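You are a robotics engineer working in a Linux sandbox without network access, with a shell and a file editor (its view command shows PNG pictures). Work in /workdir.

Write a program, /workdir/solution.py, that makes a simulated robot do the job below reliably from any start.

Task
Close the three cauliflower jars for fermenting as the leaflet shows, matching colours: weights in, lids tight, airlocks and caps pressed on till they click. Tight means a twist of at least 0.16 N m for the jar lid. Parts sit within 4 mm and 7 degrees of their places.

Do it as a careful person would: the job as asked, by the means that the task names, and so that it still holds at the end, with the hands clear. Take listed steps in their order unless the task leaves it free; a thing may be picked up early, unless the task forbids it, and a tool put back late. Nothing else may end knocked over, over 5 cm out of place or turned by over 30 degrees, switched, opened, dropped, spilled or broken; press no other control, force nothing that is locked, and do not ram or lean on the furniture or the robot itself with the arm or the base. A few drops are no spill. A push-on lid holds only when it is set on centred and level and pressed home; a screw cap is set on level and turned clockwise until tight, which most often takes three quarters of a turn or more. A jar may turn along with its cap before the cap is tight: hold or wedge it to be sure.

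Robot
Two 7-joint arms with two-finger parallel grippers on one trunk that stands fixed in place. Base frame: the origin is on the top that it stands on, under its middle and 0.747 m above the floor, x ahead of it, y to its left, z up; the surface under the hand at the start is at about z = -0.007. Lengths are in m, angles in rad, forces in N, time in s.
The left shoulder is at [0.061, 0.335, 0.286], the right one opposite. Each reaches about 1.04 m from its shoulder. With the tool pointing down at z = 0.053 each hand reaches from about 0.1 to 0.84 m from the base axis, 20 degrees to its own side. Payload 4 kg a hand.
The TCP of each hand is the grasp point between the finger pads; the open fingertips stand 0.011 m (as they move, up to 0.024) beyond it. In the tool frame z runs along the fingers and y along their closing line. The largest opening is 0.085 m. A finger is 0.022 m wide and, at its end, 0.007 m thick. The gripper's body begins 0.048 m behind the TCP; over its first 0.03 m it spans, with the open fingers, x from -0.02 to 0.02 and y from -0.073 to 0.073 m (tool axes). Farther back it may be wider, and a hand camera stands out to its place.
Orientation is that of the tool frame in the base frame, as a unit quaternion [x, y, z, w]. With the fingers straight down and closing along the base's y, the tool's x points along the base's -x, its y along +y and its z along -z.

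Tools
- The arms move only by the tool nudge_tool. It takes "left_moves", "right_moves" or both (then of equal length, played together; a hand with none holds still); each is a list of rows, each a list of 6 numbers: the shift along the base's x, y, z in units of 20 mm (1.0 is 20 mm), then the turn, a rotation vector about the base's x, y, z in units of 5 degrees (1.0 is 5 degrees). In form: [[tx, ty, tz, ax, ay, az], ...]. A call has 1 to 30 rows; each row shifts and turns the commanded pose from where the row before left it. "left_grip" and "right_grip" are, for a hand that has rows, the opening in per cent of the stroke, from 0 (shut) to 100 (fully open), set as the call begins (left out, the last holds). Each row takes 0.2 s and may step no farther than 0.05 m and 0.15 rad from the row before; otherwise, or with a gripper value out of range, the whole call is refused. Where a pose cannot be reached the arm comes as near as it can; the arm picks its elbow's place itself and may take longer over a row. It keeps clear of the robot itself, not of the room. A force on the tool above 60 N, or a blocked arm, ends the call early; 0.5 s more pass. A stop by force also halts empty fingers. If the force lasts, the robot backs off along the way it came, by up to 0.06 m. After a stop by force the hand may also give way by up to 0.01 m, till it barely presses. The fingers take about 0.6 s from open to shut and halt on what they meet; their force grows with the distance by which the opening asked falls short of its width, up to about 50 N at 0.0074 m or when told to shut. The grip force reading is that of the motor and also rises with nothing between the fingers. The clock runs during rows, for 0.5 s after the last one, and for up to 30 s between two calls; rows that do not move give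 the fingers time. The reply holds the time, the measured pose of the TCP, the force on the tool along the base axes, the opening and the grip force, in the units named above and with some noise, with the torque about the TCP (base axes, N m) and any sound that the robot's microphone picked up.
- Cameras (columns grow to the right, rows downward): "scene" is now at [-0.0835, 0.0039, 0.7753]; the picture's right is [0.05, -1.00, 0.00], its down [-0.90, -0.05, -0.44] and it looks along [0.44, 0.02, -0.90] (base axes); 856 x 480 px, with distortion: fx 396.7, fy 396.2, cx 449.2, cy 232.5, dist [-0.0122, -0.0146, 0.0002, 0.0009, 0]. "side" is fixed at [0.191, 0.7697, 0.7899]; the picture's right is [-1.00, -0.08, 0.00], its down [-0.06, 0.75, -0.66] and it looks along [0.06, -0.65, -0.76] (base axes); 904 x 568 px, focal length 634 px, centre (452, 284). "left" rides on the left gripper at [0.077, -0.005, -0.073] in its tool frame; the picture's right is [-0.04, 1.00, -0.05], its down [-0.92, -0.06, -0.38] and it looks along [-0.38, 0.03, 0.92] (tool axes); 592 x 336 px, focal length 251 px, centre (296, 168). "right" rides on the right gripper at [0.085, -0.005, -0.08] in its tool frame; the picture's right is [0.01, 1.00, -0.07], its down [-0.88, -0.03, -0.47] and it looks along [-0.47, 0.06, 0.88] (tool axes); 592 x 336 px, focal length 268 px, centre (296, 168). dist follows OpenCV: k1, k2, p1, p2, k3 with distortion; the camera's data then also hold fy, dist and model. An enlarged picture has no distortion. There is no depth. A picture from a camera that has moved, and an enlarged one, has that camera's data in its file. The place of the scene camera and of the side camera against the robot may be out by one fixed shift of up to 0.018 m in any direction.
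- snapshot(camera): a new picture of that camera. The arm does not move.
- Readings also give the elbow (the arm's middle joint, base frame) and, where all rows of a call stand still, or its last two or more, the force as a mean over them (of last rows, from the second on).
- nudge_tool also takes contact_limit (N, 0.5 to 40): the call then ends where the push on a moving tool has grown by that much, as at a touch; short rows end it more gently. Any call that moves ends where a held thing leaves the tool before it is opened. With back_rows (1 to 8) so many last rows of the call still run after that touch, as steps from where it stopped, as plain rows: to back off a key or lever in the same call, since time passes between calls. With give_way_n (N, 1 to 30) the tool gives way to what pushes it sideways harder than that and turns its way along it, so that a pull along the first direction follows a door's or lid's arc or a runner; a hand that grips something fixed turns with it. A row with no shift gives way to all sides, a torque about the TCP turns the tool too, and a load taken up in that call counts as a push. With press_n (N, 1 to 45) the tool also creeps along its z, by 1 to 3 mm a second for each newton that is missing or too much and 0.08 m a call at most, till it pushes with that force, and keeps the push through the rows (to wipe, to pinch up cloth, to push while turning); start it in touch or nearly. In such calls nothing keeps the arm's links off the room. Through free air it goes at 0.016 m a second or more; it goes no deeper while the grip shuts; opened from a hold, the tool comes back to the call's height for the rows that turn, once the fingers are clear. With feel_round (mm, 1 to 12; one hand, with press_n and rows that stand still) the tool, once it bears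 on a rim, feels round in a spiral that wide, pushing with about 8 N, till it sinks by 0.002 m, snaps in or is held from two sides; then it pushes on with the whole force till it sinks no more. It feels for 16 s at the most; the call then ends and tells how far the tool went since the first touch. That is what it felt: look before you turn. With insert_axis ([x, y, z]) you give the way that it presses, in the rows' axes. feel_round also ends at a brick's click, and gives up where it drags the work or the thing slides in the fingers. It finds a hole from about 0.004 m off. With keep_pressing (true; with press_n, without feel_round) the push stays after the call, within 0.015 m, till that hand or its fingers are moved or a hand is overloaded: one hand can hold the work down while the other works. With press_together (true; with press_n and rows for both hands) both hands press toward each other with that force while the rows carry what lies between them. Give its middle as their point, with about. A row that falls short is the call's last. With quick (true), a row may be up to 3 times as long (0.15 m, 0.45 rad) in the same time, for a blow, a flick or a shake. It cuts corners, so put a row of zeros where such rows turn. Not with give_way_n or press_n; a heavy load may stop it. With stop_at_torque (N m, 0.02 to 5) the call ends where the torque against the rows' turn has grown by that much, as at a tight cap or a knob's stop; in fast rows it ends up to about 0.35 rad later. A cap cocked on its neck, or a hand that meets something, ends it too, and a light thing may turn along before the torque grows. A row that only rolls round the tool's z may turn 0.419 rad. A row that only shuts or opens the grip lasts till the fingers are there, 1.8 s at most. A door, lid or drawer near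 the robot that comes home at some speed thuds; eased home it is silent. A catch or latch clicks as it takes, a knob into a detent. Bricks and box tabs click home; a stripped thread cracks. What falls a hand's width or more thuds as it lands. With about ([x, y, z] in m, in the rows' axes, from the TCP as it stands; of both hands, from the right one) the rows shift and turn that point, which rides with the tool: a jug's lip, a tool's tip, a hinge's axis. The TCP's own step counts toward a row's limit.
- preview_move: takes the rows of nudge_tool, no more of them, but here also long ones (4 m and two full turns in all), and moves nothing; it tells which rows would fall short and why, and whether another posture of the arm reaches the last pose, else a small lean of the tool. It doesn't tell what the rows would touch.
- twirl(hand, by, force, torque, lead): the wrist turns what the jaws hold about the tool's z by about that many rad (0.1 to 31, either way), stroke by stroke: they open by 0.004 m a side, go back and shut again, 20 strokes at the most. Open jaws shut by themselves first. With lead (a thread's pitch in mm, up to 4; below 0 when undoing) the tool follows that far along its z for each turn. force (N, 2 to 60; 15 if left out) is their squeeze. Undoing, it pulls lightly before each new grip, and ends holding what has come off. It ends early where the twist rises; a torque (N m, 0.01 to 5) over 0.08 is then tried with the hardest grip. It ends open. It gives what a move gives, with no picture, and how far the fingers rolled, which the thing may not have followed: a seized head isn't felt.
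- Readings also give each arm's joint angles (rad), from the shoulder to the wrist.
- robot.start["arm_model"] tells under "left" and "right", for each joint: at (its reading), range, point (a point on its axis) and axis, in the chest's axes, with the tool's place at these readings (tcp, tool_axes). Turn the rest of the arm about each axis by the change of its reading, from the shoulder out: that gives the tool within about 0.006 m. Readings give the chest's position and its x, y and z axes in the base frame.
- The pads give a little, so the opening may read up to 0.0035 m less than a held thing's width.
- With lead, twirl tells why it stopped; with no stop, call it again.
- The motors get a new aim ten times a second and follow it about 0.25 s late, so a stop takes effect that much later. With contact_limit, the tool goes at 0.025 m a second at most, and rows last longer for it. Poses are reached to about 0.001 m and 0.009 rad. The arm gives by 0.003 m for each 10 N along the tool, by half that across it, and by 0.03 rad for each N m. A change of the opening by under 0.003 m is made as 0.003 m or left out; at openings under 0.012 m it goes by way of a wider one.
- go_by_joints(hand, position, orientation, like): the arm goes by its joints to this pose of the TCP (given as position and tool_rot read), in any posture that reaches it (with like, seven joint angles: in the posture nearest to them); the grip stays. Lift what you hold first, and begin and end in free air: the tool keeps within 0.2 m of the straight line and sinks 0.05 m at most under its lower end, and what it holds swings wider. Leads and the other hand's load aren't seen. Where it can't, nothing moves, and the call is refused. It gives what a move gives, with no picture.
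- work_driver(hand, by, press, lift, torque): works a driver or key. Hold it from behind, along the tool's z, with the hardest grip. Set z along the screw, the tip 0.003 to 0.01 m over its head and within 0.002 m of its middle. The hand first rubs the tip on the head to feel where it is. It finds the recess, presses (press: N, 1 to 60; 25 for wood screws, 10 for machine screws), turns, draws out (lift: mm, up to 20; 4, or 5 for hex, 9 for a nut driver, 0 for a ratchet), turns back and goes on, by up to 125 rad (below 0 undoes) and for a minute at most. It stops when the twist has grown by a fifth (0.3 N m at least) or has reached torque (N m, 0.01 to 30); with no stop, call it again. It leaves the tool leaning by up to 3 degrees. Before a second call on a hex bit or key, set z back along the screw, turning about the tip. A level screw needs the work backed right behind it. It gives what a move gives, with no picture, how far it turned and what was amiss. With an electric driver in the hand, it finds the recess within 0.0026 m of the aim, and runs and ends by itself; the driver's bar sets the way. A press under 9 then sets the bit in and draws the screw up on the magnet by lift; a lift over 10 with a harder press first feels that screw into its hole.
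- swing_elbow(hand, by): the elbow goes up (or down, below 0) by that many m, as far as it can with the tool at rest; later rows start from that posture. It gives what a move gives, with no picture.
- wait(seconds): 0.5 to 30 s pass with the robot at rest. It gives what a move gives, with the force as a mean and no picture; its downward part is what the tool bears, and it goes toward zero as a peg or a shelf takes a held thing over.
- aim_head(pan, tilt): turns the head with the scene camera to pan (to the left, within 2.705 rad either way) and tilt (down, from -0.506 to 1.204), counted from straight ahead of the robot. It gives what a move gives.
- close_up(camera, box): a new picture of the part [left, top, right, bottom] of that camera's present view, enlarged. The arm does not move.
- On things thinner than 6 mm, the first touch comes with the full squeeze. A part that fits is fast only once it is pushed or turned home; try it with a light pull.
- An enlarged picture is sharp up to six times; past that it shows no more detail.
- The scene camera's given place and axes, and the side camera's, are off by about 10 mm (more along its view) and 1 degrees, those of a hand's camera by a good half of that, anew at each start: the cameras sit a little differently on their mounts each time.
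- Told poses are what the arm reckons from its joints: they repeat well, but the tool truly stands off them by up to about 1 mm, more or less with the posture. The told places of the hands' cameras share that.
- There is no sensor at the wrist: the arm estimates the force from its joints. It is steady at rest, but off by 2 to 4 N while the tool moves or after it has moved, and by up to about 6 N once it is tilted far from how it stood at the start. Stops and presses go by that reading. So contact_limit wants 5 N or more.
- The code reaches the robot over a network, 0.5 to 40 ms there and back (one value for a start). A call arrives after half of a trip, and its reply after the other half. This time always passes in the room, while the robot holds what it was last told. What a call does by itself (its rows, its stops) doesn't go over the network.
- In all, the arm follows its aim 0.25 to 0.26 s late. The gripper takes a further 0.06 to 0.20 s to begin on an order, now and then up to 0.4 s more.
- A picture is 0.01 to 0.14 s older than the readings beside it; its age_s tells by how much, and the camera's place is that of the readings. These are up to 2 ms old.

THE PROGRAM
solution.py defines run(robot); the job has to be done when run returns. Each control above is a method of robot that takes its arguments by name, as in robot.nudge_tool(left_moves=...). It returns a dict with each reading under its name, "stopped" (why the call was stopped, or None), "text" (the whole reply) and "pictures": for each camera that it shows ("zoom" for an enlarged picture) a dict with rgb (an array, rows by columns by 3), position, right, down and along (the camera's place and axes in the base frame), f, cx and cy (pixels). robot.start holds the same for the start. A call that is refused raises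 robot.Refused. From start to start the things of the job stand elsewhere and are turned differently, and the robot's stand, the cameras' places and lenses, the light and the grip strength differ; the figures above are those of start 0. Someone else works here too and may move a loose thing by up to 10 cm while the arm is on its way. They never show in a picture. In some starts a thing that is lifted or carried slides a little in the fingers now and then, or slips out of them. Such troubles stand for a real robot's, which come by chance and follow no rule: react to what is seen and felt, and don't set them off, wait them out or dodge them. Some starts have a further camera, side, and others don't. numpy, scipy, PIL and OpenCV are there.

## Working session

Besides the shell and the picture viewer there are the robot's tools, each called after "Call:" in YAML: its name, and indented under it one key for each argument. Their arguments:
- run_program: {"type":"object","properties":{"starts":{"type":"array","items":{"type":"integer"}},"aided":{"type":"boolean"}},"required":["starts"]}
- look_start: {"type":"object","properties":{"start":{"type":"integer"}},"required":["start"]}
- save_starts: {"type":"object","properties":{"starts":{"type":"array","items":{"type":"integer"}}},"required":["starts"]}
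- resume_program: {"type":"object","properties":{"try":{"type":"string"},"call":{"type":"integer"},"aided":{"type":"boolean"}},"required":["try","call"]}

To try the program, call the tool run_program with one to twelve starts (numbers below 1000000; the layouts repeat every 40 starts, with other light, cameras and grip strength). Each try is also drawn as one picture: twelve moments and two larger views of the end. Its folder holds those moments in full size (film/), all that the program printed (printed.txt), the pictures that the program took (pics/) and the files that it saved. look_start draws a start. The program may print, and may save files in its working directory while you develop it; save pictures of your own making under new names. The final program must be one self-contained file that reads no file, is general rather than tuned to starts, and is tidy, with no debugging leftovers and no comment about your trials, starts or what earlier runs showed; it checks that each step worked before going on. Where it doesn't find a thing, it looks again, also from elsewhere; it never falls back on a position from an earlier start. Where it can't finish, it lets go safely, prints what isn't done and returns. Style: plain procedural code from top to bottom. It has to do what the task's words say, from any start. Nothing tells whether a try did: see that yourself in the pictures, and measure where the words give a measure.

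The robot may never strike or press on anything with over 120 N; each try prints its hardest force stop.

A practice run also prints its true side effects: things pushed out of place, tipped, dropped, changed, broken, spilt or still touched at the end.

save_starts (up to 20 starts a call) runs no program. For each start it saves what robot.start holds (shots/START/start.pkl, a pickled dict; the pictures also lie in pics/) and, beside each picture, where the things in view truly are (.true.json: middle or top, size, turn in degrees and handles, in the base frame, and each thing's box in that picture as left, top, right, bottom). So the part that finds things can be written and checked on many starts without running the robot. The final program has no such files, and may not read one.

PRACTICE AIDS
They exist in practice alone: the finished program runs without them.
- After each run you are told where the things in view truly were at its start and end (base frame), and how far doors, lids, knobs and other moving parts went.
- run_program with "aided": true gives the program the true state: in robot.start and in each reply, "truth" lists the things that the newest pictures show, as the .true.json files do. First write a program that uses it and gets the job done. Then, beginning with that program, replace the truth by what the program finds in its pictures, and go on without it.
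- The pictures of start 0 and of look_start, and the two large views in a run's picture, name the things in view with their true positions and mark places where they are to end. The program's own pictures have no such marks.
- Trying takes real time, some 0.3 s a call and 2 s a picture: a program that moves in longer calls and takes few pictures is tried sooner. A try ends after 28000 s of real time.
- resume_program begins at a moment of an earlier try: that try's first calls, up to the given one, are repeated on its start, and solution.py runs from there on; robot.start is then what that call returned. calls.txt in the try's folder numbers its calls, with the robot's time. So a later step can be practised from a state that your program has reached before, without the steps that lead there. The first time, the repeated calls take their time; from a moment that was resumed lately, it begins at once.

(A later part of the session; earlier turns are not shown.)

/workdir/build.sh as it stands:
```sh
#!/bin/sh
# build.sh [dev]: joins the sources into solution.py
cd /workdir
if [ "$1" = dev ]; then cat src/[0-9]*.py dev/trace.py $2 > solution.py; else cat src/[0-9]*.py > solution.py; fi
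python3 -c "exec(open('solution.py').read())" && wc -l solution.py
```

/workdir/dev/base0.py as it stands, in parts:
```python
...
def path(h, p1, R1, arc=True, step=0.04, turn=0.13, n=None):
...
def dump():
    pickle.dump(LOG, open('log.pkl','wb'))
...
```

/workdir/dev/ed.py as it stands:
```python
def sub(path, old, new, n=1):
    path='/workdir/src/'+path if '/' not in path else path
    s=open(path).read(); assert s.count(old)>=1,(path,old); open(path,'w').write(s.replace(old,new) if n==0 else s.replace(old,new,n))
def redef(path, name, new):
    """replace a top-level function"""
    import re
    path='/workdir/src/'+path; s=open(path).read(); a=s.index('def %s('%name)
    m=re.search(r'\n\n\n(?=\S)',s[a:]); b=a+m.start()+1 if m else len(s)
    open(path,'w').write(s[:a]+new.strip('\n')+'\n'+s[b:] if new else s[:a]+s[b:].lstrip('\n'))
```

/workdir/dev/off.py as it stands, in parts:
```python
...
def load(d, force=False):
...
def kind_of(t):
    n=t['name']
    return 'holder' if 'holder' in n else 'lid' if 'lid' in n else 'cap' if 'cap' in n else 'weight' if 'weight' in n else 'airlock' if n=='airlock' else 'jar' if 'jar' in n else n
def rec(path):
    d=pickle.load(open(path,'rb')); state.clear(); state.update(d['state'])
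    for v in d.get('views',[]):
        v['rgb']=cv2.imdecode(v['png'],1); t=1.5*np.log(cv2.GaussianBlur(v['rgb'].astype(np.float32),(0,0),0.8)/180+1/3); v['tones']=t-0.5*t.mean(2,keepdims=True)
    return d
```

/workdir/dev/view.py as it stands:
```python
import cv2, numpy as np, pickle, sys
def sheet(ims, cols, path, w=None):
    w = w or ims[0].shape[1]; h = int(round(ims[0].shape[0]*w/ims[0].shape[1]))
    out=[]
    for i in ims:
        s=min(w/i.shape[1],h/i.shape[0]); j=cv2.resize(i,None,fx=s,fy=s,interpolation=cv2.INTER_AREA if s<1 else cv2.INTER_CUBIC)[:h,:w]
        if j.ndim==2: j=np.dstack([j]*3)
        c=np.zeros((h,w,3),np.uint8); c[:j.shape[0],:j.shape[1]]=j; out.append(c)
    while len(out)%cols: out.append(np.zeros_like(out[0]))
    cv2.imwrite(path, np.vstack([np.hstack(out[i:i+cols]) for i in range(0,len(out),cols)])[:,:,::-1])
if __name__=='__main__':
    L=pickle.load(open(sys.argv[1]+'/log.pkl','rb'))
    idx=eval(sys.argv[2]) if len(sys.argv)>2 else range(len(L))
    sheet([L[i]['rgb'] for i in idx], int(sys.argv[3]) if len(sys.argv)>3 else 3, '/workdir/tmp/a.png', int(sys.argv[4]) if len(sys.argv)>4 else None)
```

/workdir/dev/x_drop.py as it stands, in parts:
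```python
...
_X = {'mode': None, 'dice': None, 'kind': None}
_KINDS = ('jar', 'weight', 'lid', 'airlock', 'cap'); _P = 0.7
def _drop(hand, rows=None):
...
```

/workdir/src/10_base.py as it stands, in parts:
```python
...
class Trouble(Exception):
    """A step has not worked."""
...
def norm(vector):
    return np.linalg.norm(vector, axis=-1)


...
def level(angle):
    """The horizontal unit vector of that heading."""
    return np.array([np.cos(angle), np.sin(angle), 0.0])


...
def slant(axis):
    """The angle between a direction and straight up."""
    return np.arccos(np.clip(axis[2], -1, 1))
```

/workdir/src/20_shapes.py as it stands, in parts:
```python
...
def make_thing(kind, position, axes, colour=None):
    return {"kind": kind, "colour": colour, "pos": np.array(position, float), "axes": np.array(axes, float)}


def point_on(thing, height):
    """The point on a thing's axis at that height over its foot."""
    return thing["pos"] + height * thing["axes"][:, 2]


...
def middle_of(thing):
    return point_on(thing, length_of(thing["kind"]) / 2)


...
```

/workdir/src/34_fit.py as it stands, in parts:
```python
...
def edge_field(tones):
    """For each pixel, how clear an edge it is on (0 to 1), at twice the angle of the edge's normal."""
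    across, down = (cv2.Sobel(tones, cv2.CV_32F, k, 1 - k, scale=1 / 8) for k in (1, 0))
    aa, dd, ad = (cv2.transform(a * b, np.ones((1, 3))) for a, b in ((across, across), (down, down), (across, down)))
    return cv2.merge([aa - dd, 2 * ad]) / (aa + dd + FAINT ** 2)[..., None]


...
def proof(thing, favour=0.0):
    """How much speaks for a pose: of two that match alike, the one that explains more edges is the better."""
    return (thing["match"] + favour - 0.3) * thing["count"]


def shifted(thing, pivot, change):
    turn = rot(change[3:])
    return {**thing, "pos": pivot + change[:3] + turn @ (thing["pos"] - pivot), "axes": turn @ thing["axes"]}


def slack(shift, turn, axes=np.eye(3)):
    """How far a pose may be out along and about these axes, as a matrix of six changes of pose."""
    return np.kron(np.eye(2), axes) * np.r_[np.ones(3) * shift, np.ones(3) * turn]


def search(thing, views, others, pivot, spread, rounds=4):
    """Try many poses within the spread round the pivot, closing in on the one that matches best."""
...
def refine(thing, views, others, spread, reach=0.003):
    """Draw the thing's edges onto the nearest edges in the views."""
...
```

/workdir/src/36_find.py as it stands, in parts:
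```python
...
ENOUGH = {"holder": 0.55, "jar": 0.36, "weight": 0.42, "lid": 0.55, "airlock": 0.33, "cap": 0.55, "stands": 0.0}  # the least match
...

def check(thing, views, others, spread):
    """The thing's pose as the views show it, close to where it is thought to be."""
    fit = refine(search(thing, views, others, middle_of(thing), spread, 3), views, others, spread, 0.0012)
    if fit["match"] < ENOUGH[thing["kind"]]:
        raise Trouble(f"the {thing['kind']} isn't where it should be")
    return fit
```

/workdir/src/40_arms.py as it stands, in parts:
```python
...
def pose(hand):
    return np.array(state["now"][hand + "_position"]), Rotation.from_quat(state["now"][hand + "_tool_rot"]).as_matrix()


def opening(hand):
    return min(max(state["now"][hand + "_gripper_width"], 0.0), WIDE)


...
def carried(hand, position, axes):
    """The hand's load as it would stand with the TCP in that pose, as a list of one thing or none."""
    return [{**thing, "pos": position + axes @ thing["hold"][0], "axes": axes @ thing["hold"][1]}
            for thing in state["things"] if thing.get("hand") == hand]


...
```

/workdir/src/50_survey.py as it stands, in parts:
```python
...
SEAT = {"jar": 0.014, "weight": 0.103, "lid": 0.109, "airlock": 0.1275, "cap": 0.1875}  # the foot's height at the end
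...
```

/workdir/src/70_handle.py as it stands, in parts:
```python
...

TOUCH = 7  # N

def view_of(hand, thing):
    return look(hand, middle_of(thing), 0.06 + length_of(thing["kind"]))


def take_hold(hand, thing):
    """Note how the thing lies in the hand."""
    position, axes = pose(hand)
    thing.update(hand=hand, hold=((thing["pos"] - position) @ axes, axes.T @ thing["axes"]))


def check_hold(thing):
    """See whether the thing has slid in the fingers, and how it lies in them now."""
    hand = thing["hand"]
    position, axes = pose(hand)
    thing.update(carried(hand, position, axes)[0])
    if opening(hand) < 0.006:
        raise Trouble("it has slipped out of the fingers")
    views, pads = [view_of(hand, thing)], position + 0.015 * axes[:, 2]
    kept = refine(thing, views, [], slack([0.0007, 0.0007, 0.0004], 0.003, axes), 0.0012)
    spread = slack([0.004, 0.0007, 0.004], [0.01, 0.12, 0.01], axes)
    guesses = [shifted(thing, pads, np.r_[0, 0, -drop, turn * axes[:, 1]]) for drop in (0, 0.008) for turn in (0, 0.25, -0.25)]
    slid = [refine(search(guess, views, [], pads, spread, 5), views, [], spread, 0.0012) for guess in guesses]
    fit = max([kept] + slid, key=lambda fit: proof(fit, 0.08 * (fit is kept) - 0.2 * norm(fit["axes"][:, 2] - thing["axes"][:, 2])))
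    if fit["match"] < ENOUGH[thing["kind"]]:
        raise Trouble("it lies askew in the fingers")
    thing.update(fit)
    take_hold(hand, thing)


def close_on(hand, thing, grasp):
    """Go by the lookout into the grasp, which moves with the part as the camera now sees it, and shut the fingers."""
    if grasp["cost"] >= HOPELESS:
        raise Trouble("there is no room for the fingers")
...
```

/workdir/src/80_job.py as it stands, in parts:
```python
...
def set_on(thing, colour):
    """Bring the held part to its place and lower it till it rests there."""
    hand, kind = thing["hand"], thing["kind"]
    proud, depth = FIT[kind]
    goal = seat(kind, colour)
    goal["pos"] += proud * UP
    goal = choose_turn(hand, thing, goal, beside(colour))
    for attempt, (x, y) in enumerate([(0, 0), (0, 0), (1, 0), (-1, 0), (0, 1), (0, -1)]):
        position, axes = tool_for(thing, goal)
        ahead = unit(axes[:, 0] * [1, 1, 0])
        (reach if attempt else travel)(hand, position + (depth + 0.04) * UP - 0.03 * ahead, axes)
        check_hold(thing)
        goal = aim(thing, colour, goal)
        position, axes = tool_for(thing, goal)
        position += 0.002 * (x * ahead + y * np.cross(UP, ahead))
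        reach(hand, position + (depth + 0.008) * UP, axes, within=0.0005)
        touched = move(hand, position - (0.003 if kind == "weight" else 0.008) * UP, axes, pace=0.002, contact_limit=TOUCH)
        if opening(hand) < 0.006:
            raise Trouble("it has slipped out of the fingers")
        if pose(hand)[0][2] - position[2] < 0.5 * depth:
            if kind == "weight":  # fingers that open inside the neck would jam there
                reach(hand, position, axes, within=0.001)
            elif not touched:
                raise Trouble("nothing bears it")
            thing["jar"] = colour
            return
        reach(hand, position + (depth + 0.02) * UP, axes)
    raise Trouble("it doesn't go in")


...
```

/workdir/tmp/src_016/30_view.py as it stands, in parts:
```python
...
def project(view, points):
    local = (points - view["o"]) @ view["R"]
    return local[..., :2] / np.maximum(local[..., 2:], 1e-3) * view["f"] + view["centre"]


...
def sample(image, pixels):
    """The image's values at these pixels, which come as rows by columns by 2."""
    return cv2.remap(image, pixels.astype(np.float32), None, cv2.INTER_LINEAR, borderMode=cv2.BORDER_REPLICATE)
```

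```bash
cd /workdir && sed -n '/^ 113/,/^ 137/p' runs/018_start14/out.txt | cut -c1-200; awk '$1>=114 && $1<=138' runs/018_start14/all.txt | cut -c1-220; cat dev/t24.py dev/off.py
```

```text
114 240.5 nudge left [ 0.   0.1 30.   0.   0.   0. ] {} -> [157.4  24.3 115.7] F [-0.3 -0.1  0.3] w 0.0704 j3 -0.03 
115 241.8 nudge left [ 0.   0.  51.8  0.   0.   0. ] {} -> [157.4  24.2 167.7] F [-1.   0.4 -1. ] w 0.0704 j3 -0.026 
116 246.7 go_by left [0. 0. 0. 0. 0. 0.] {} -> [185.  356.2 169.1] F [ 0.5 -0.1 -0.9] w 0.0704 j3 0.037 
117 248.2 nudge left [  0.3   0.1 -96.2   0.1   0.2  -0.1] {'left_grip': 36.470588235294116} -> [185.2 355.4  73. ] F [-2.   0.7  0.5] w 0.0312 j3 -0.017 
119 250.4 nudge left [ -0.5   0.6 -31.6   0.1  -0.4   0.1] {'contact_limit': 7} -> [184.5 356.6  41.8] F [-1.2  0.6  0.6] w 0.0312 j3 -0.033 
120 251.5 nudge left [0. 0. 0. 0. 0. 0.] {'left_grip': 0.0} -> [184.6 356.8  42.8] F [-0.4  0.4  0.3] w 0.0144 j3 -0.031 
121 253.7 nudge left [  0.   0. 146.   0.   0.   0.] {} -> [184.9 357.1 188.5] F [-2.   1.5 -0.8] w 0.0144 j3 0.01 
122 256.5 go_by left [0. 0. 0. 0. 0. 0.] {} -> [232.5 137.4 188.3] F [ 0.6  1.8 -0.1] w 0.0144 j3 -0.058 
123 258.2 nudge left [   0.5    0.4 -128.5    0.2    0.2    0. ] {} -> [233.4 138.7  59.6] F [ 0.8  1.  -0.4] w 0.0144 j3 -0.096 
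124 261.9 nudge left [ -0.4  -0.9 -39.8  -0.1  -0.2  -0.4] {'contact_limit': 7} -> [233.3 138.3  35. ] F [-0.8  2.7  0.2] w 0.0144 j3 -0.141 stopped in row 16 (left hand): the force on the tool changed by as much as was 
125 262.8 nudge left [0. 0. 0. 0. 0. 0.] {'left_grip': 31.058823529411764} -> [233.3 138.3  34.9] F [-1.   2.4 -0.3] w 0.0269 j3 -0.141 
126 263.6 nudge left [ 0.   0.  30.1  0.   0.   0. ] {} -> [233.2 138.4  65.5] F [0.7 1.9 0.5] w 0.0269 j3 -0.086 
127 265.6 nudge left [  0.   0. 111.   0.   0.   0.] {} -> [233.4 138.7 176.6] F [0.6 1.4 0.7] w 0.0269 j3 0.002 
128 268.2 go_by left [0. 0. 0. 0. 0. 0.] {} -> [228.7 132.1 174.6] F [-0.5  0.6 -0.2] w 0.0269 j3 -0.133 
129 269.7 nudge left [  -0.4    0.4 -103.9   -0.2    0.     0.1] {'left_grip': 36.470588235294116} -> [227.2 133.6  69.3] F [-0.6  1.4 -0.4] w 0.0307 j3 -0.014 
131 270.4 nudge left [ 1.7 -1.1  0.  -0.  -0.   0. ] {} -> [229.6 132.1  70. ] F [0.9 2.  0.2] w 0.0307 j3 -0.016 
132 271.1 nudge left [-0.7  0.4 -0.7  0.1  0.   0. ] {} -> [228.4 131.7  69.4] F [-0.3  1.6  1.5] w 0.0307 j3 -0.014 
133 273.6 nudge left [  0.5   0.8 -38.3   0.2   0.1   0. ] {'contact_limit': 7} -> [228.9 133.4  31.4] F [-0.4  0.1 -1.4] w 0.0307 j3 -0.005 
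134 274.3 nudge left [-0.  -0.9 -0.3  0.   0.1  0. ] {} -> [229.  132.2  31.4] F [-0.9  1.3 -1.1] w 0.0307 j3 -0.005 
135 275.4 nudge left [0. 0. 0. 0. 0. 0.] {'left_grip': 0.0} -> [229.  132.2  31.3] F [-0.9  1.2 -1.1] w 0.0 j3 -0.005 
136 276.6 nudge left [0. 0. 0. 0. 0. 0.] {'left_grip': 36.470588235294116} -> [229.1 132.2  31.3] F [-0.8  1.2 -1.1] w 0.0307 j3 -0.005 
137 278.6 nudge left [  0.    0.  142.5   0.    0.    0. ] {} -> [228.3 132.7 174.1] F [0.6 1.8 0.2] w 0.0307 j3 -0.04 
138 285.9 go_by left [0. 0. 0. 0. 0. 0.] {} -> [300.1 132.2 299.9] F [-0.3 -0.6 -0.7] w 0.0307 j3 0.113 
import sys; sys.path.insert(0,'/workdir/dev')
exec(open('/workdir/dev/off.py').read()); np.set_printoptions(precision=1); cv2.setNumThreads(1)
M={'hold':[],'check':[],'aim':[]}; ims=[]
for p in sorted(glob.glob('/workdir/runs/01[67]_*/v*_check.pkl')+glob.glob('/workdir/runs/01[67]_*/v*_hold.pkl')):
    d=pickle.load(open(p,'rb'))
    if d['thing']['kind']!='jar': continue
    d=rec(p); t=dict(d['thing']); ENOUGH['jar']=0
    if 'hold' in p[-10:]:
        pose=lambda h:d['pose']; opening=lambda h:0.058; view_of=lambda h,x:d['views'][0]; state['things']=[t]
        check_hold(t); k='hold'
    else: t=check(t,d['views'],d['others'],d['spread']); k='aim' if t.get('jar') else 'check'
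    x=min([x for x in d['truth'] if kind_of(x)=='jar'],key=lambda x:norm(x['centre']-middle_of(t))); e=(middle_of(t)-x['centre'])*1000
    M[k].append((t['match'],norm(e[:2])))
    if (norm(e)>3 or t['match']<0.5) and not ('17_start18' in p and k=='aim'):
        print(p[14:],k,'m%.2f'%t['match'],e,'t%.0f/%d'%(np.degrees(slant(t['axes'][:,2])),x['tilt']))
        if p[-14:-9] in('v0256','v0142','v0313'): ims.append(draw(d['views'][0],[t]))
for k,v in M.items(): print(k,len(v),(100*np.sort(np.array(v)[:,0]))[[0,1,2,5,10,len(v)//2]],np.median(np.array(v)[:,1]))
if ims: sheet(ims,3,'/workdir/tmp/a.png',500)
import sys, glob, pickle, time, os, numpy as np
sys.path.insert(0,'/workdir/dev')
from view import sheet
np.set_printoptions(precision=4, suppress=True, linewidth=200)
for f in sorted(glob.glob('/workdir/src/[0-8]*.py')): exec(compile(open(f).read(),f,'exec'))
def load(d, force=False):
    L=pickle.load(open(d+'/log.pkl','rb'))
    state.clear(); state['mount']={h:np.zeros(6) for h in SIDE}
    V=[make_view(p,p['cam'],p['tcp'],p['tool'],p.get('width',0.085)) for p in L if p['cam'] in SIDE]
    for v,p in zip(V,[p for p in L if p['cam'] in SIDE]): v['tag']=p['tag']; v['truth']=p.get('truth')
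    if os.path.exists(d+'/cal.pkl') and not force:
        state['mount'],cloud=pickle.load(open(d+'/cal.pkl','rb'))
        for v in V: correct(v)
    else:
        cloud=calibrate([v for v in V if v['tag'] in ('ring','down','cal')][:22]); pickle.dump((state['mount'],cloud),open(d+'/cal.pkl','wb'))
        for v in V: correct(v)
    T={}
    for p in L:
        for t in (p.get('truth0') or [])+(p.get('truth') or []): T[(t['name'],tuple(t['centre']))]=t
    return V,cloud,list(T.values())
def ortho(v,c,ex,ey,w,h,res):
    a,b=np.meshgrid((np.arange(int(w/res))-int(w/res)//2)*res,-(np.arange(int(h/res))-int(h/res)//2)*res)
    X=np.array(c)+a[...,None]*np.array(ex)+b[...,None]*np.array(ey)
    uv=project(v,X); im=sample(v['rgb'],uv); im[~inside(v,uv,0)]=0
    return im
def grid(im,res,g=0.01):
    h,w=im.shape[:2]; a,b=np.meshgrid((np.arange(w)-w//2)*res,(np.arange(h)-h//2)*res); im=im.copy()
    m=(np.abs((a+g/2)%g-g/2)<res/2)|(np.abs((b+g/2)%g-g/2)<res/2); im[m]=im[m]*0.7+np.array([0,0,70]); m=(np.abs(a)<res/2)|(np.abs(b)<res/2); im[m]=(0,255,255); return im
RUNS=sorted(glob.glob('/workdir/runs/01[01]_start*'),key=lambda d:int(d.split('start')[1]))
def draw(v,things,others=(),scale=1,crop=None,size=None):
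    im=v['rgb']; off=np.zeros(2)
    if crop is not None:
        c=project(v,np.array(crop)); h=size*v['f']/((np.array(crop)-v['o'])@v['R'][:,2])/2; scale=225/h; off=c-h
        im=cv2.warpAffine(im,np.array([[scale,0,-off[0]*scale],[0,scale,-off[1]*scale]]),(450,450),flags=cv2.INTER_CUBIC)
    else: im=cv2.warpAffine(im,np.array([[scale,0,0],[0,scale,0.]]),(int(im.shape[1]*scale),int(im.shape[0]*scale)),flags=cv2.INTER_CUBIC)
    for t in things:
        P,_=edges(t,v['o'],list(others)+v['cover'])
        for q in (project(v,P)-off)*scale:
            if np.abs(q).max()<1e4: cv2.circle(im,(int(q[0]*8),int(q[1]*8)),7,(0,255,255),-1,cv2.LINE_AA,3)
    return im
def kind_of(t):
    n=t['name']
    return 'holder' if 'holder' in n else 'lid' if 'lid' in n else 'cap' if 'cap' in n else 'weight' if 'weight' in n else 'airlock' if n=='airlock' else 'jar' if 'jar' in n else n
def rec(path):
    d=pickle.load(open(path,'rb')); state.clear(); state.update(d['state'])
    for v in d.get('views',[]):
        v['rgb']=cv2.imdecode(v['png'],1); t=1.5*np.log(cv2.GaussianBlur(v['rgb'].astype(np.float32),(0,0),0.8)/180+1/3); v['tones']=t-0.5*t.mean(2,keepdims=True)
    return d
```

```bash
cd /workdir && awk '$1>=114 && $1<=138' runs/018_start14/out.txt | cut -c1-200; awk '$1>=330 && $1<=350' runs/018_start14/out.txt | cut -c1-200
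```

```text
 114  240.5 PART weight yellow cpu 24
 114  240.5    grasp weight left to move at [185. 356.  41.] lean 28 open 0.031 cost 2.5
 118  248.2    check weight d [-0.7 -0.4  0. ] m0.73 t0/0 e[-0.4 -0.  -0.9]
 126  263.6    grasp weight left upright at [228. 133.  31.] lean 0 open 0.031 cost 0.0
 130  269.7    check weight d [ 0.6 -0.   0. ] m0.77 t0/0 e[-0.2 -0.3 -0.9]
 136  276.6 TROUBLE weight yellow the fingers have missed it ['fit_part', 'fetch', 'pick', 'close_on']
 333  740.8    hold airlock d [-0.1  0.1 -0. ] [-0.  0.  0.] m0.77 t45/45 e[ 0.6  1.5 -0.5] w 0.0304
 337  746.7    hold airlock d [ 0.   0.1 -0. ] [-0.  0.  0.] m0.78 t45/45 e[ 0.4  1.4 -0.5] w 0.0304
 345  762.0    hold airlock d [ 0.7 -0.2  3.2] [0.1 2.9 0.1] m0.78 t3/0 e[ 0.1  1.  -2. ] w 0.0304
 346  762.0    check lid d [-1.7 -6.7  0. ] m0.88 t0/0 e[ 0.   0.6 -1.4]
 350  769.6       nudge_tool left 22 [331.1 -13.1 193.6] F [-3.8  4.4 21.8] w 0.0304 
```

```bash
cd /workdir && cat > dev/t25.py <<'E'
import sys; sys.path.insert(0,'/workdir/dev')
exec(open('/workdir/dev/off.py').read()); np.set_printoptions(precision=1); cv2.setNumThreads(1)
R=[]
for p in sorted(glob.glob('/workdir/runs/01[678]_*/v*_hold.pkl'))[int(sys.argv[1])::2]:
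    d=rec(p); thing=dict(d['thing'])
    c=[x for x in d['truth'] if kind_of(x)==thing['kind']]
    if not c: continue
    x=min(c,key=lambda x:norm(x['centre']-middle_of(thing)))
    position,axes=d['pose']; views=d['views']; pads = position + 0.015 * axes[:, 2]
    kept = refine(thing, views, [], slack([0.0007, 0.0007, 0.0004], 0.003, axes), 0.0012)
    spread = slack([0.004, 0.0007, 0.004], [0.01, 0.12, 0.01], axes)
    guesses = [shifted(thing, pads, np.r_[0, 0, -drop, turn * axes[:, 1]]) for drop in (0, 0.008) for turn in (0, 0.25, -0.25)]
    slid = [refine(search(guess, views, [], pads, spread, 5), views, [], spread, 0.0012) for guess in guesses]
    R.append((p[14:],thing,x,[kept]+slid))
pickle.dump(R,open('/workdir/tmp/hold%s.pkl'%sys.argv[1],'wb'))
E
export OMP_NUM_THREADS=1; time (python3 dev/t25.py 0 & python3 dev/t25.py 1; wait)
cat > dev/t26.py <<'E'
import sys; sys.path.insert(0,'/workdir/dev')
exec(open('/workdir/dev/off.py').read()); np.set_printoptions(precision=1)
R=sorted(pickle.load(open('/workdir/tmp/hold0.pkl','rb'))+pickle.load(open('/workdir/tmp/hold1.pkl','rb')),key=lambda r:r[0])
def err(f,x): return norm(middle_of(f)-x['centre'])*1000
for name,key in {'proof':lambda f,k,t:(f['match']+0.08*k-0.2*t-0.3)*f['count'],'match':lambda f,k,t:f['match']+0.08*k-0.2*t,'sqrt':lambda f,k,t:(f['match']+0.08*k-0.2*t)*f['count']**0.3,'p12':lambda f,k,t:(f['match']+0.13*k-0.2*t-0.3)*f['count']}.items():
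    E=[]
    for p,thing,x,fits in R:
        f=max(fits,key=lambda f:key(f,f is fits[0],norm(f['axes'][:,2]-thing['axes'][:,2]))); E.append(err(f,x))
    print(name,len(E),[(np.array(E)>k).sum() for k in (2,3,4,6,10)])
for p,thing,x,fits in R:
    f=max(fits,key=lambda f:(f['match']+0.08*(f is fits[0])-0.2*norm(f['axes'][:,2]-thing['axes'][:,2])-0.3)*f['count'])
    if err(f,x)>3 or err(fits[0],x)>3: print(p,thing['kind'],'tilt',x['tilt'],*['%s%.2f n%d e%.1f t%.0f|'%('*'*(g is f),g['match'],g['count'],err(g,x),np.degrees(slant(g['axes'][:,2]))) for g in [fits[0]]+sorted(fits[1:],key=lambda g:-proof(g))[:3]])
E
python3 dev/t26.py
```

```text
proof 388 [np.int64(74), np.int64(54), np.int64(34), np.int64(18), np.int64(11)]
match 388 [np.int64(64), np.int64(47), np.int64(29), np.int64(17), np.int64(11)]
sqrt 388 [np.int64(67), np.int64(48), np.int64(31), np.int64(17), np.int64(11)]
p12 388 [np.int64(60), np.int64(41), np.int64(26), np.int64(18), np.int64(11)]
016_start12/v0301_hold.pkl airlock tilt 0 0.63 n60 e0.5 t0| *0.85 n62 e3.4 t2| 0.83 n63 e3.0 t2| 0.83 n62 e3.0 t2|
016_start4/v0277_hold.pkl airlock tilt 1 0.61 n59 e0.7 t0| *0.72 n63 e3.3 t2| 0.73 n62 e3.3 t2| 0.73 n62 e3.4 t2|
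016_start4/v0312_hold.pkl airlock tilt 1 0.23 n60 e1.7 t0| 0.82 n61 e3.3 t2| *0.82 n61 e3.5 t2| 0.81 n62 e3.4 t2|
016_start5/v0110_hold.pkl jar tilt 0 0.51 n149 e0.6 t0| *0.60 n166 e5.3 t1| 0.59 n166 e5.2 t1| 0.58 n153 e3.0 t0|
016_start5/v0129_hold.pkl weight tilt 2 0.21 n61 e4.1 t0| *0.72 n64 e0.8 t3| 0.72 n63 e0.8 t3| 0.72 n63 e0.8 t3|
016_start5/v0381_hold.pkl airlock tilt 46 0.51 n77 e3.6 t45| *0.72 n80 e1.6 t45| 0.72 n79 e1.6 t45| 0.71 n79 e1.8 t46|
016_start6/v0108_hold.pkl jar tilt 0 0.51 n138 e1.1 t0| *0.54 n178 e4.4 t1| 0.57 n137 e1.9 t0| 0.57 n137 e1.6 t0|
016_start6/v0266_hold.pkl airlock tilt 44 0.54 n67 e2.2 t45| *0.64 n71 e5.1 t45| 0.63 n71 e5.2 t45| 0.63 n70 e4.9 t45|
016_start8/v0073_hold.pkl jar tilt 1 0.55 n168 e0.9 t0| *0.58 n203 e6.2 t1| 0.60 n168 e1.5 t1| 0.59 n168 e1.6 t1|
016_start8/v0322_hold.pkl airlock tilt 0 0.73 n59 e0.7 t0| *0.81 n62 e4.0 t2| 0.81 n62 e4.0 t2| 0.80 n62 e4.1 t3|
017_start14/v0301_hold.pkl weight tilt 71 0.59 n60 e3.5 t80| 0.88 n59 e1.3 t59| 0.87 n59 e1.3 t59| *0.83 n57 e1.9 t79|
017_start14/v0308_hold.pkl weight tilt 9 0.38 n56 e3.8 t0| 0.57 n53 e8.7 t24| *0.54 n57 e0.9 t4| 0.51 n57 e1.3 t4|
017_start14/v0819_hold.pkl cap tilt 83 0.56 n67 e0.8 t84| 0.83 n71 e2.0 t81| *0.84 n69 e3.1 t83| 0.83 n70 e2.0 t81|
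017_start16/v0127_hold.pkl jar tilt 2 0.23 n147 e2.6 t0| *0.58 n198 e3.8 t1| 0.57 n198 e4.0 t1| 0.56 n165 e2.7 t1|
017_start16/v0210_hold.pkl jar tilt 45 0.43 n199 e3.2 t43| *0.61 n195 e1.5 t46| 0.60 n201 e1.2 t46| 0.59 n201 e1.2 t46|
017_start16/v0752_hold.pkl cap tilt 92 0.59 n67 e1.4 t88| *0.73 n70 e8.2 t95| 0.71 n69 e2.9 t92| 0.71 n66 e3.6 t95|
017_start16/v0756_hold.pkl cap tilt 92 0.57 n71 e8.1 t80| *0.74 n69 e1.4 t89| 0.70 n66 e4.2 t92| 0.62 n67 e4.4 t75|
017_start16/v0872_hold.pkl cap tilt 180 0.58 n54 e1.0 t0| *0.79 n54 e3.6 t2| 0.74 n55 e6.6 t4| 0.73 n55 e6.7 t4|
017_start16/v0881_hold.pkl cap tilt 178 *0.78 n55 e4.0 t0| 0.80 n55 e4.2 t1| 0.81 n54 e4.4 t1| 0.80 n55 e4.2 t1|
017_start16/v0889_hold.pkl cap tilt 179 *0.78 n55 e3.5 t0| 0.79 n55 e3.2 t1| 0.79 n55 e3.1 t1| 0.80 n54 e3.1 t1|
017_start16/v0898_hold.pkl cap tilt 179 *0.76 n55 e3.6 t0| 0.78 n55 e3.8 t1| 0.77 n55 e3.7 t1| 0.78 n53 e3.7 t1|
017_start16/v0907_hold.pkl cap tilt 180 0.71 n54 e3.3 t0| *0.80 n56 e3.2 t2| 0.81 n55 e3.3 t2| 0.81 n55 e3.2 t2|
017_start16/v0916_hold.pkl cap tilt 178 *0.75 n53 e4.1 t0| 0.78 n52 e3.8 t1| 0.77 n52 e3.7 t1| 0.77 n52 e3.8 t1|
017_start16/v0952_hold.pkl cap tilt 180 0.65 n55 e1.0 t0| *0.83 n53 e4.2 t2| 0.82 n52 e4.1 t2| 0.75 n55 e7.3 t4|
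017_start16/v0958_hold.pkl cap tilt 178 *0.83 n53 e4.2 t0| 0.83 n53 e3.9 t1| 0.83 n53 e3.9 t0| 0.82 n52 e3.9 t0|
017_start16/v0966_hold.pkl cap tilt 179 *0.82 n53 e3.7 t0| 0.83 n53 e3.6 t1| 0.83 n53 e3.4 t1| 0.83 n53 e3.6 t1|
017_start16/v0973_hold.pkl cap tilt 179 *0.82 n53 e3.8 t0| 0.82 n53 e3.6 t1| 0.82 n52 e3.5 t1| 0.82 n52 e3.5 t1|
017_start16/v0982_hold.pkl cap tilt 179 *0.82 n53 e3.8 t0| 0.83 n53 e3.7 t1| 0.82 n53 e3.7 t1| 0.83 n52 e3.7 t1|
017_start16/v0989_hold.pkl cap tilt 179 *0.82 n53 e3.2 t0| 0.83 n53 e3.2 t1| 0.83 n53 e3.1 t1| 0.83 n53 e3.2 t1|
017_start16/v1024_hold.pkl cap tilt 180 0.65 n52 e1.8 t0| *0.79 n50 e3.2 t2| 0.79 n50 e3.0 t2| 0.71 n55 e7.7 t4|
017_start16/v1033_hold.pkl cap tilt 178 *0.78 n51 e4.1 t0| 0.79 n50 e4.0 t0| 0.77 n52 e4.0 t1| 0.79 n50 e3.9 t0|
017_start16/v1039_hold.pkl cap tilt 178 *0.79 n50 e3.2 t0| 0.79 n50 e2.8 t0| 0.79 n50 e2.8 t0| 0.79 n50 e2.8 t0|
017_start16/v1051_hold.pkl cap tilt 178 *0.76 n51 e3.0 t0| 0.76 n52 e2.8 t0| 0.77 n51 e2.8 t0| 0.76 n51 e2.7 t0|
017_start17/v0108_hold.pkl jar tilt 46 0.39 n163 e4.1 t47| *0.61 n162 e1.3 t46| 0.58 n167 e2.9 t47| 0.57 n167 e3.4 t47|
017_start17/v0151_hold.pkl jar tilt 28 *0.47 n167 e7.2 t0| 0.49 n172 e10.1 t0| 0.43 n186 e19.2 t0| 0.45 n154 e8.1 t1|
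017_start17/v0157_hold.pkl jar tilt 29 *0.47 n167 e6.7 t0| 0.47 n167 e6.4 t0| 0.43 n181 e15.3 t0| 0.42 n182 e15.6 t0|
017_start17/v0166_hold.pkl jar tilt 28 *0.48 n167 e6.1 t0| 0.48 n173 e10.4 t0| 0.43 n182 e14.8 t0| 0.45 n153 e7.2 t1|
017_start17/v0175_hold.pkl jar tilt 28 *0.47 n168 e6.6 t0| 0.47 n172 e8.3 t0| 0.46 n174 e10.9 t1| 0.43 n183 e15.6 t0|
017_start17/v0184_hold.pkl jar tilt 28 *0.46 n169 e6.2 t0| 0.49 n172 e9.3 t0| 0.44 n182 e14.2 t0| 0.45 n152 e6.3 t1|
017_start18/v0120_hold.pkl jar tilt 0 0.56 n153 e0.7 t0| *0.63 n165 e3.3 t1| 0.61 n165 e3.3 t0| 0.63 n156 e2.4 t0|
017_start18/v0200_hold.pkl jar tilt 1 0.34 n152 e3.2 t0| *0.70 n152 e2.8 t1| 0.70 n152 e2.8 t1| 0.70 n152 e2.8 t1|
017_start18/v0367_hold.pkl weight tilt 0 *0.71 n59 e101.4 t0| 0.73 n58 e101.5 t1| 0.73 n59 e101.5 t0| 0.73 n59 e101.5 t0|
017_start18/v0386_hold.pkl lid tilt 0 *0.87 n113 e225.7 t0| 0.88 n113 e226.3 t1| 0.88 n113 e226.3 t1| 0.88 n113 e226.3 t1|
017_start18/v0459_hold.pkl lid tilt 0 0.08 n112 e223.8 t0| *0.85 n106 e230.8 t2| 0.85 n105 e230.8 t1| 0.74 n106 e229.9 t2|
017_start18/v0491_hold.pkl airlock tilt 90 0.21 n92 e339.3 t46| *0.73 n88 e340.3 t46| 0.72 n88 e340.4 t46| 0.73 n87 e340.4 t46|
017_start18/v0495_hold.pkl airlock tilt 90 *0.73 n87 e340.2 t46| 0.73 n87 e340.2 t46| 0.73 n87 e340.2 t46| 0.73 n87 e340.2 t46|
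017_start18/v0503_hold.pkl airlock tilt 90 *0.77 n60 e272.2 t0| 0.79 n60 e272.2 t1| 0.76 n61 e271.8 t3| 0.76 n61 e271.8 t3|
017_start18/v0564_hold.pkl airlock tilt 90 0.40 n82 e359.3 t43| *0.80 n83 e354.6 t48| 0.80 n83 e354.6 t48| 0.80 n83 e354.6 t48|
017_start18/v0568_hold.pkl airlock tilt 90 *0.78 n84 e354.5 t48| 0.79 n85 e354.4 t48| 0.79 n85 e354.4 t48| 0.79 n85 e354.3 t48|
017_start18/v0576_hold.pkl airlock tilt 90 0.19 n69 e259.4 t0| *0.79 n60 e261.3 t1| 0.78 n61 e260.9 t3| 0.77 n61 e260.6 t3|
017_start18/v0790_hold.pkl cap tilt 13 0.81 n57 e255.6 t0| *0.91 n57 e257.7 t1| 0.89 n57 e257.7 t1| 0.90 n56 e257.3 t1|
017_start19/v0260_hold.pkl jar tilt 51 *0.55 n180 e14.3 t70| 0.57 n179 e14.6 t70| 0.56 n179 e14.6 t70| 0.55 n172 e5.2 t49|
017_start19/v0301_hold.pkl jar tilt 43 0.03 n172 e12.4 t46| *0.55 n191 e1.1 t43| 0.46 n155 e5.7 t47| 0.45 n155 e5.6 t47|
017_start19/v0305_hold.pkl jar tilt 43 0.48 n185 e1.6 t41| *0.59 n193 e4.4 t41| 0.58 n193 e4.4 t41| 0.58 n192 e4.8 t41|
017_start19/v0862_hold.pkl airlock tilt 1 0.50 n62 e0.8 t0| *0.82 n65 e3.3 t3| 0.82 n65 e3.3 t3| 0.81 n65 e3.2 t3|
018_start14/v0089_hold.pkl jar tilt 0 0.58 n117 e0.5 t0| 0.59 n158 e3.6 t1| *0.59 n157 e3.5 t1| 0.58 n158 e3.6 t1|
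018_start18/v0093_hold.pkl jar tilt 0 0.51 n141 e0.7 t0| *0.62 n142 e4.2 t1| 0.61 n144 e4.8 t1| 0.61 n145 e4.8 t1|
018_start18/v0110_hold.pkl jar tilt 0 0.51 n147 e1.6 t0| *0.62 n147 e4.0 t1| 0.61 n147 e3.9 t1| 0.61 n147 e3.9 t1|
018_start18/v0336_hold.pkl airlock tilt 0 0.47 n62 e1.4 t0| *0.81 n64 e4.2 t3| 0.81 n64 e4.1 t3| 0.80 n64 e4.2 t3|
018_start18/v0407_hold.pkl airlock tilt 1 0.54 n63 e0.7 t0| *0.78 n64 e4.2 t3| 0.78 n62 e3.5 t2| 0.77 n63 e1.6 t0|
018_start5/v0074_hold.pkl jar tilt 0 0.57 n151 e0.8 t0| *0.66 n154 e4.7 t1| 0.65 n154 e4.6 t1| 0.65 n153 e3.7 t1|
018_start5/v0091_hold.pkl jar tilt 0 0.56 n143 e1.0 t0| *0.63 n155 e5.8 t1| 0.61 n147 e5.6 t1| 0.61 n147 e3.9 t1|
018_start5/v0108_hold.pkl jar tilt 0 0.52 n143 e0.5 t0| *0.60 n166 e5.8 t1| 0.61 n160 e5.7 t1| 0.59 n148 e3.3 t0|
real	0m37.690s
user	1m14.315s
sys	0m0.258s
```

```bash
cd /workdir && python3 - <<'E'
s=open('dev/t25.py').read()
s=s.replace("    R.append((p[14:],thing,x,[kept]+slid))","    small=slack([0.001, 0.0007, 0.001], 0.005, axes); mid=refine(search(thing, views, [], pads, small, 3), views, [], small, 0.0012)\n    R.append((p[14:],thing,x,[kept,mid]+slid))")
open('dev/t25.py','w').write(s)
E
export OMP_NUM_THREADS=1; (python3 dev/t25.py 0 & python3 dev/t25.py 1; wait)
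cat > dev/t26.py <<'E'
import sys; sys.path.insert(0,'/workdir/dev')
exec(open('/workdir/dev/off.py').read()); np.set_printoptions(precision=1)
R=sorted(pickle.load(open('/workdir/tmp/hold0.pkl','rb'))+pickle.load(open('/workdir/tmp/hold1.pkl','rb')),key=lambda r:r[0])
def err(f,x): return norm(middle_of(f)-x['centre'])*1000
R=[r for r in R if err(r[3][0],r[2])<50 and r[2]['tilt']<170 and not ('017_start17' in r[0] and r[2]['tilt'] in (28,29))]
def dis(f,t): return norm(f['pos']-t['pos'])+0.03*norm(f['axes'][:,2]-t['axes'][:,2])
for skip in (0,1):
  for k,cap in ((20,0.1),(30,0.1),(30,0.15),(40,0.15),(60,0.15),(40,0.2)):
    for pw in (0,0.5,1):
        E=[]
        for p,thing,x,fits in R:
            f=max(fits[skip:],key=lambda f:(f['match']-cap*np.tanh(k*dis(f,thing)/cap)-0.3)*f['count']**pw); E.append(err(f,x))
        print(skip,k,cap,pw,len(E),[int((np.array(E)>k).sum()) for k in (1,2,3,4,6,10)],np.mean(E).round(2))
for p,thing,x,fits in R:
    key=lambda f:(f['match']-0.15*np.tanh(30*dis(f,thing)/0.15)-0.3)
    f=max(fits[1:],key=key)
    if err(f,x)>2.5 or err(fits[0],x)>3: print(p,thing['kind'],'tilt',x['tilt'],*['%s%.2f n%d e%.1f t%.0f|'%('*'*(g is f),g['match'],g['count'],err(g,x),np.degrees(slant(g['axes'][:,2]))) for g in fits[:2]+sorted(fits[2:],key=lambda g:-key(g))[:2]])
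E
python3 dev/t26.py
```

```text
0 20 0.1 0 355 [204, 31, 11, 5, 2, 1] 1.26
0 20 0.1 0.5 355 [204, 33, 10, 4, 1, 1] 1.25
0 20 0.1 1 355 [206, 42, 14, 6, 1, 1] 1.31
0 30 0.1 0 355 [204, 29, 10, 5, 2, 1] 1.24
0 30 0.1 0.5 355 [200, 31, 12, 7, 2, 1] 1.26
0 30 0.1 1 355 [201, 39, 14, 7, 2, 1] 1.3
0 30 0.15 0 355 [200, 26, 8, 3, 1, 1] 1.2
0 30 0.15 0.5 355 [199, 28, 9, 4, 1, 1] 1.21
0 30 0.15 1 355 [205, 32, 9, 4, 1, 1] 1.24
0 40 0.15 0 355 [195, 20, 7, 3, 2, 1] 1.18
0 40 0.15 0.5 355 [193, 24, 8, 4, 2, 1] 1.19
0 40 0.15 1 355 [196, 29, 8, 4, 2, 1] 1.21
0 60 0.15 0 355 [196, 20, 7, 3, 2, 1] 1.16
0 60 0.15 0.5 355 [197, 22, 7, 3, 2, 1] 1.18
0 60 0.15 1 355 [198, 26, 8, 3, 2, 1] 1.19
0 40 0.2 0 355 [192, 20, 6, 2, 2, 1] 1.16
0 40 0.2 0.5 355 [193, 23, 6, 2, 2, 1] 1.18
0 40 0.2 1 355 [192, 24, 8, 3, 2, 1] 1.18
1 20 0.1 0 355 [221, 35, 11, 5, 2, 1] 1.31
1 20 0.1 0.5 355 [218, 39, 10, 4, 1, 1] 1.3
1 20 0.1 1 355 [221, 46, 14, 6, 1, 1] 1.35
1 30 0.1 0 355 [218, 35, 10, 5, 2, 1] 1.3
1 30 0.1 0.5 355 [216, 37, 12, 7, 2, 1] 1.32
1 30 0.1 1 355 [219, 44, 14, 7, 2, 1] 1.36
1 30 0.15 0 355 [215, 33, 9, 3, 1, 1] 1.27
1 30 0.15 0.5 355 [214, 35, 10, 4, 1, 1] 1.28
1 30 0.15 1 355 [220, 40, 11, 4, 1, 1] 1.31
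1 40 0.15 0 355 [213, 33, 10, 4, 2, 1] 1.29
1 40 0.15 0.5 355 [212, 34, 11, 5, 2, 1] 1.29
1 40 0.15 1 355 [214, 39, 11, 5, 2, 1] 1.31
1 60 0.15 0 355 [213, 34, 11, 5, 2, 1] 1.29
1 60 0.15 0.5 355 [214, 36, 11, 5, 2, 1] 1.3
1 60 0.15 1 355 [212, 39, 14, 7, 2, 1] 1.33
1 40 0.2 0 355 [211, 33, 9, 3, 1, 1] 1.27
1 40 0.2 0.5 355 [212, 35, 9, 3, 1, 1] 1.28
1 40 0.2 1 355 [213, 38, 11, 4, 2, 1] 1.3
016_start4/v0312_hold.pkl airlock tilt 1 0.23 n60 e1.7 t0| 0.76 n59 e2.0 t1| *0.82 n61 e3.3 t2| 0.82 n61 e3.5 t2|
016_start5/v0093_hold.pkl jar tilt 0 0.57 n143 e1.3 t0| 0.63 n145 e3.8 t0| *0.63 n143 e3.9 t1| 0.62 n146 e4.6 t1|
016_start5/v0110_hold.pkl jar tilt 0 0.51 n149 e0.6 t0| *0.58 n148 e2.8 t0| 0.58 n153 e3.0 t0| 0.56 n111 e2.5 t1|
016_start5/v0129_hold.pkl weight tilt 2 0.21 n61 e4.1 t0| 0.64 n61 e1.6 t0| *0.72 n63 e0.8 t3| 0.72 n63 e0.8 t3|
016_start5/v0381_hold.pkl airlock tilt 46 0.51 n77 e3.6 t45| 0.69 n79 e1.4 t45| *0.72 n80 e1.6 t45| 0.72 n79 e1.6 t45|
016_start6/v0266_hold.pkl airlock tilt 44 0.54 n67 e2.2 t45| *0.59 n69 e2.9 t45| 0.64 n71 e5.1 t45| 0.63 n70 e4.9 t45|
017_start13/v0661_hold.pkl cap tilt 85 0.55 n65 e2.6 t84| 0.63 n66 e0.9 t83| *0.66 n70 e3.5 t84| 0.69 n68 e2.7 t84|
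017_start14/v0301_hold.pkl weight tilt 71 0.59 n60 e3.5 t80| 0.79 n60 e1.9 t80| *0.83 n57 e1.9 t79| 0.88 n59 e1.3 t59|
017_start14/v0308_hold.pkl weight tilt 9 0.38 n56 e3.8 t0| 0.45 n55 e4.4 t0| *0.54 n57 e0.9 t4| 0.57 n53 e8.7 t24|
017_start14/v0819_hold.pkl cap tilt 83 0.56 n67 e0.8 t84| *0.84 n69 e3.3 t84| 0.84 n69 e3.1 t83| 0.83 n69 e2.5 t82|
017_start16/v0127_hold.pkl jar tilt 2 0.23 n147 e2.6 t0| 0.55 n165 e2.5 t1| *0.58 n198 e3.8 t1| 0.56 n165 e2.7 t1|
017_start16/v0210_hold.pkl jar tilt 45 0.43 n199 e3.2 t43| 0.53 n198 e3.6 t43| *0.61 n195 e1.5 t46| 0.60 n201 e1.2 t46|
017_start16/v0756_hold.pkl cap tilt 92 0.57 n71 e8.1 t80| 0.59 n70 e7.1 t80| *0.74 n69 e1.4 t89| 0.70 n66 e4.2 t92|
017_start17/v0108_hold.pkl jar tilt 46 0.39 n163 e4.1 t47| 0.60 n162 e1.5 t47| *0.61 n162 e1.3 t46| 0.58 n167 e2.9 t47|
017_start17/v0142_hold.pkl jar tilt 4 0.38 n155 e2.7 t0| *0.40 n157 e3.4 t0| 0.40 n154 e4.1 t1| 0.47 n158 e1.7 t27|
017_start18/v0200_hold.pkl jar tilt 1 0.34 n152 e3.2 t0| 0.69 n151 e2.3 t0| *0.70 n152 e2.8 t1| 0.70 n152 e2.8 t1|
017_start19/v0260_hold.pkl jar tilt 51 0.55 n180 e14.3 t70| 0.56 n179 e14.6 t70| *0.57 n179 e14.6 t70| 0.56 n179 e14.6 t70|
017_start19/v0301_hold.pkl jar tilt 43 0.03 n172 e12.4 t46| 0.19 n172 e11.0 t47| *0.55 n191 e1.1 t43| 0.46 n155 e5.7 t47|
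017_start19/v0305_hold.pkl jar tilt 43 0.48 n185 e1.6 t41| 0.57 n192 e4.3 t41| *0.59 n193 e4.4 t41| 0.58 n193 e4.4 t41|
018_start14/v0108_hold.pkl jar tilt 0 0.49 n152 e1.3 t0| *0.58 n152 e2.8 t0| 0.56 n155 e3.5 t1| 0.56 n155 e3.7 t1|
018_start18/v0093_hold.pkl jar tilt 0 0.51 n141 e0.7 t0| 0.60 n144 e3.6 t0| *0.62 n142 e4.2 t1| 0.61 n144 e4.8 t1|
018_start18/v0110_hold.pkl jar tilt 0 0.51 n147 e1.6 t0| *0.63 n143 e2.8 t0| 0.62 n147 e4.0 t1| 0.61 n147 e3.9 t1|
018_start5/v0074_hold.pkl jar tilt 0 0.57 n151 e0.8 t0| *0.64 n153 e2.7 t0| 0.65 n153 e3.7 t1| 0.64 n153 e3.3 t1|
018_start5/v0091_hold.pkl jar tilt 0 0.56 n143 e1.0 t0| *0.63 n143 e2.6 t0| 0.61 n147 e3.9 t1| 0.61 n147 e4.2 t1|
018_start5/v0108_hold.pkl jar tilt 0 0.52 n143 e0.5 t0| *0.58 n149 e2.6 t0| 0.59 n148 e3.3 t0| 0.61 n160 e5.7 t1|
```

```bash
cd /workdir && python3 - <<'E'
exec(open('dev/ed.py').read())
redef('70_handle.py','check_hold','''
def check_hold(thing):
    """See whether the thing has slid in the fingers, and how it lies in them now."""
    hand = thing["hand"]
    position, axes = pose(hand)
    thing.update(carried(hand, position, axes)[0])
    if opening(hand) < EMPTY:
        raise Trouble("it has slipped out of the fingers")
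    views, pads = [view_of(hand, thing)], position + 0.015 * axes[:, 2]
    firm, loose = slack([0.001, 0.0007, 0.001], 0.005, axes), slack([0.004, 0.0007, 0.004], [0.01, 0.12, 0.01], axes)
    fits = [refine(thing, views, [], 0.6 * firm, 0.0012), refine(search(thing, views, [], pads, firm, 3), views, [], firm, 0.0012)]
    for drop, turn in itertools.product((0, 0.008), (0, 0.25, -0.25)):
        guess = shifted(thing, pads, np.r_[0, 0, -drop, turn * axes[:, 1]])
        fits.append(refine(search(guess, views, [], pads, loose, 5), views, [], loose, 0.0012))
    # One picture tells distance poorly, so a pose far from the last one has to match clearly better.
    changes = np.array([norm(fit["pos"] - thing["pos"]) + 0.03 * norm(fit["axes"][:, 2] - thing["axes"][:, 2]) for fit in fits])
    fit = fits[np.argmax([fit["match"] for fit in fits] - 0.15 * np.tanh(changes / 0.0025))]
    if fit["match"] < ENOUGH[thing["kind"]]:
        raise Trouble("it lies askew in the fingers")
    thing.update(fit)
    take_hold(hand, thing)
''')
sub('70_handle.py','TOUCH = 7  # N','TOUCH = 7  # the force that counts as a touch\nEMPTY = 0.006  # the opening under which the fingers hold nothing')
sub('80_job.py','opening(hand) < 0.006','opening(hand) < EMPTY',0)
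redef('36_find.py','check','''
def check(thing, views, others, spread):
    """The thing's pose as the views show it, close to where it is thought to be."""
    near, far = (refine(search(thing, views, others, middle_of(thing), width * spread, rounds), views, others, spread, 0.0012)
                 for width, rounds in ((1, 3), (2.5, 5)))
    fit = far if far["match"] > near["match"] + 0.1 else near
    if fit["match"] < ENOUGH[thing["kind"]]:
        raise Trouble(f"the {thing['kind']} isn't where it should be")
    return fit
''')
sub('80_job.py','(0.003 if kind == "weight" else 0.008)','(0.003 if kind == "weight" else 0.012)')
E
tail -3 src/36_find.py; cat > dev/t27.py <<'E'
import sys; sys.path.insert(0,'/workdir/dev')
exec(open('/workdir/dev/off.py').read()); np.set_printoptions(precision=2)
for p in sorted(glob.glob('/workdir/runs/%s*/v*_in.pkl'%sys.argv[1])):
    d=rec(p); jar=d['thing']; views=d['views']
    weight = make_thing("weight", point_on(jar, SEAT["weight"] - SEAT["jar"]), jar["axes"])
    spots = np.array([[point_on(weight, 0.0075) + radius * level(k * np.pi / 12) for k in range(24)] for radius in (0.003, 0.0105, 0.013)])
    roughness = np.median(norm(sample(edge_field(views[0]["tones"]), project(views[0], spots))))
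    m=search(weight, views, [], weight["pos"], slack(0.001, 0.02))["match"]
    c=[x for x in d['truth'] if kind_of(x)=='weight' and norm(x['centre']-middle_of(weight))<0.02]
    print(p[14:], 'm %.2f r %.2f -> %.2f'%(m,roughness,m-2*roughness), [((x['centre']-middle_of(weight))*1000,x['tilt']) for x in c])
E
python3 dev/t27.py 018
```

```text
    if fit["match"] < ENOUGH[thing["kind"]]:
        raise Trouble(f"the {thing['kind']} isn't where it should be")
    return fit
018_start11/v0137_in.pkl m 0.75 r 0.03 -> 0.68 [(array([-1.45, -0.06, -0.8 ]), 0)]
018_start11/v0159_in.pkl m 0.73 r 0.05 -> 0.64 [(array([-0.92, -0.72, -0.8 ]), 0)]
018_start11/v0191_in.pkl m 0.72 r 0.05 -> 0.63 [(array([-0.19,  0.27, -0.8 ]), 0)]
018_start14/v0198_in.pkl m 0.66 r 0.04 -> 0.57 [(array([ 1.43, -1.35,  0.92]), 0)]
018_start14/v0218_in.pkl m 0.66 r 0.06 -> 0.55 [(array([ 1.22, -2.01,  0.92]), 0)]
018_start14/v0235_in.pkl m 0.56 r 0.01 -> 0.54 [(array([-0.58, -0.36,  0.92]), 0)]
018_start18/v0136_in.pkl m 0.56 r 0.02 -> 0.51 [(array([-0.02,  0.47,  0.35]), 0)]
018_start18/v0167_in.pkl m 0.76 r 0.05 -> 0.66 [(array([-1.72,  0.37,  0.35]), 0)]
018_start18/v0199_in.pkl m 0.59 r 0.04 -> 0.50 [(array([-0.49,  0.57,  0.35]), 0)]
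018_start5/v0135_in.pkl m 0.53 r 0.02 -> 0.49 [(array([0.68, 0.6 , 0.08]), 0)]
018_start5/v0156_in.pkl m 0.68 r 0.07 -> 0.54 [(array([0.79, 1.22, 0.08]), 0)]
018_start5/v0176_in.pkl m 0.57 r 0.04 -> 0.49 [(array([-0.22, -0.43,  0.08]), 0)]
```

```bash
cd /workdir && sed -i "s/_P = 0.7/_P = 0.3/" dev/x_drop.py && ./build.sh dev dev/x_drop.py
```

```text
1773 solution.py
```

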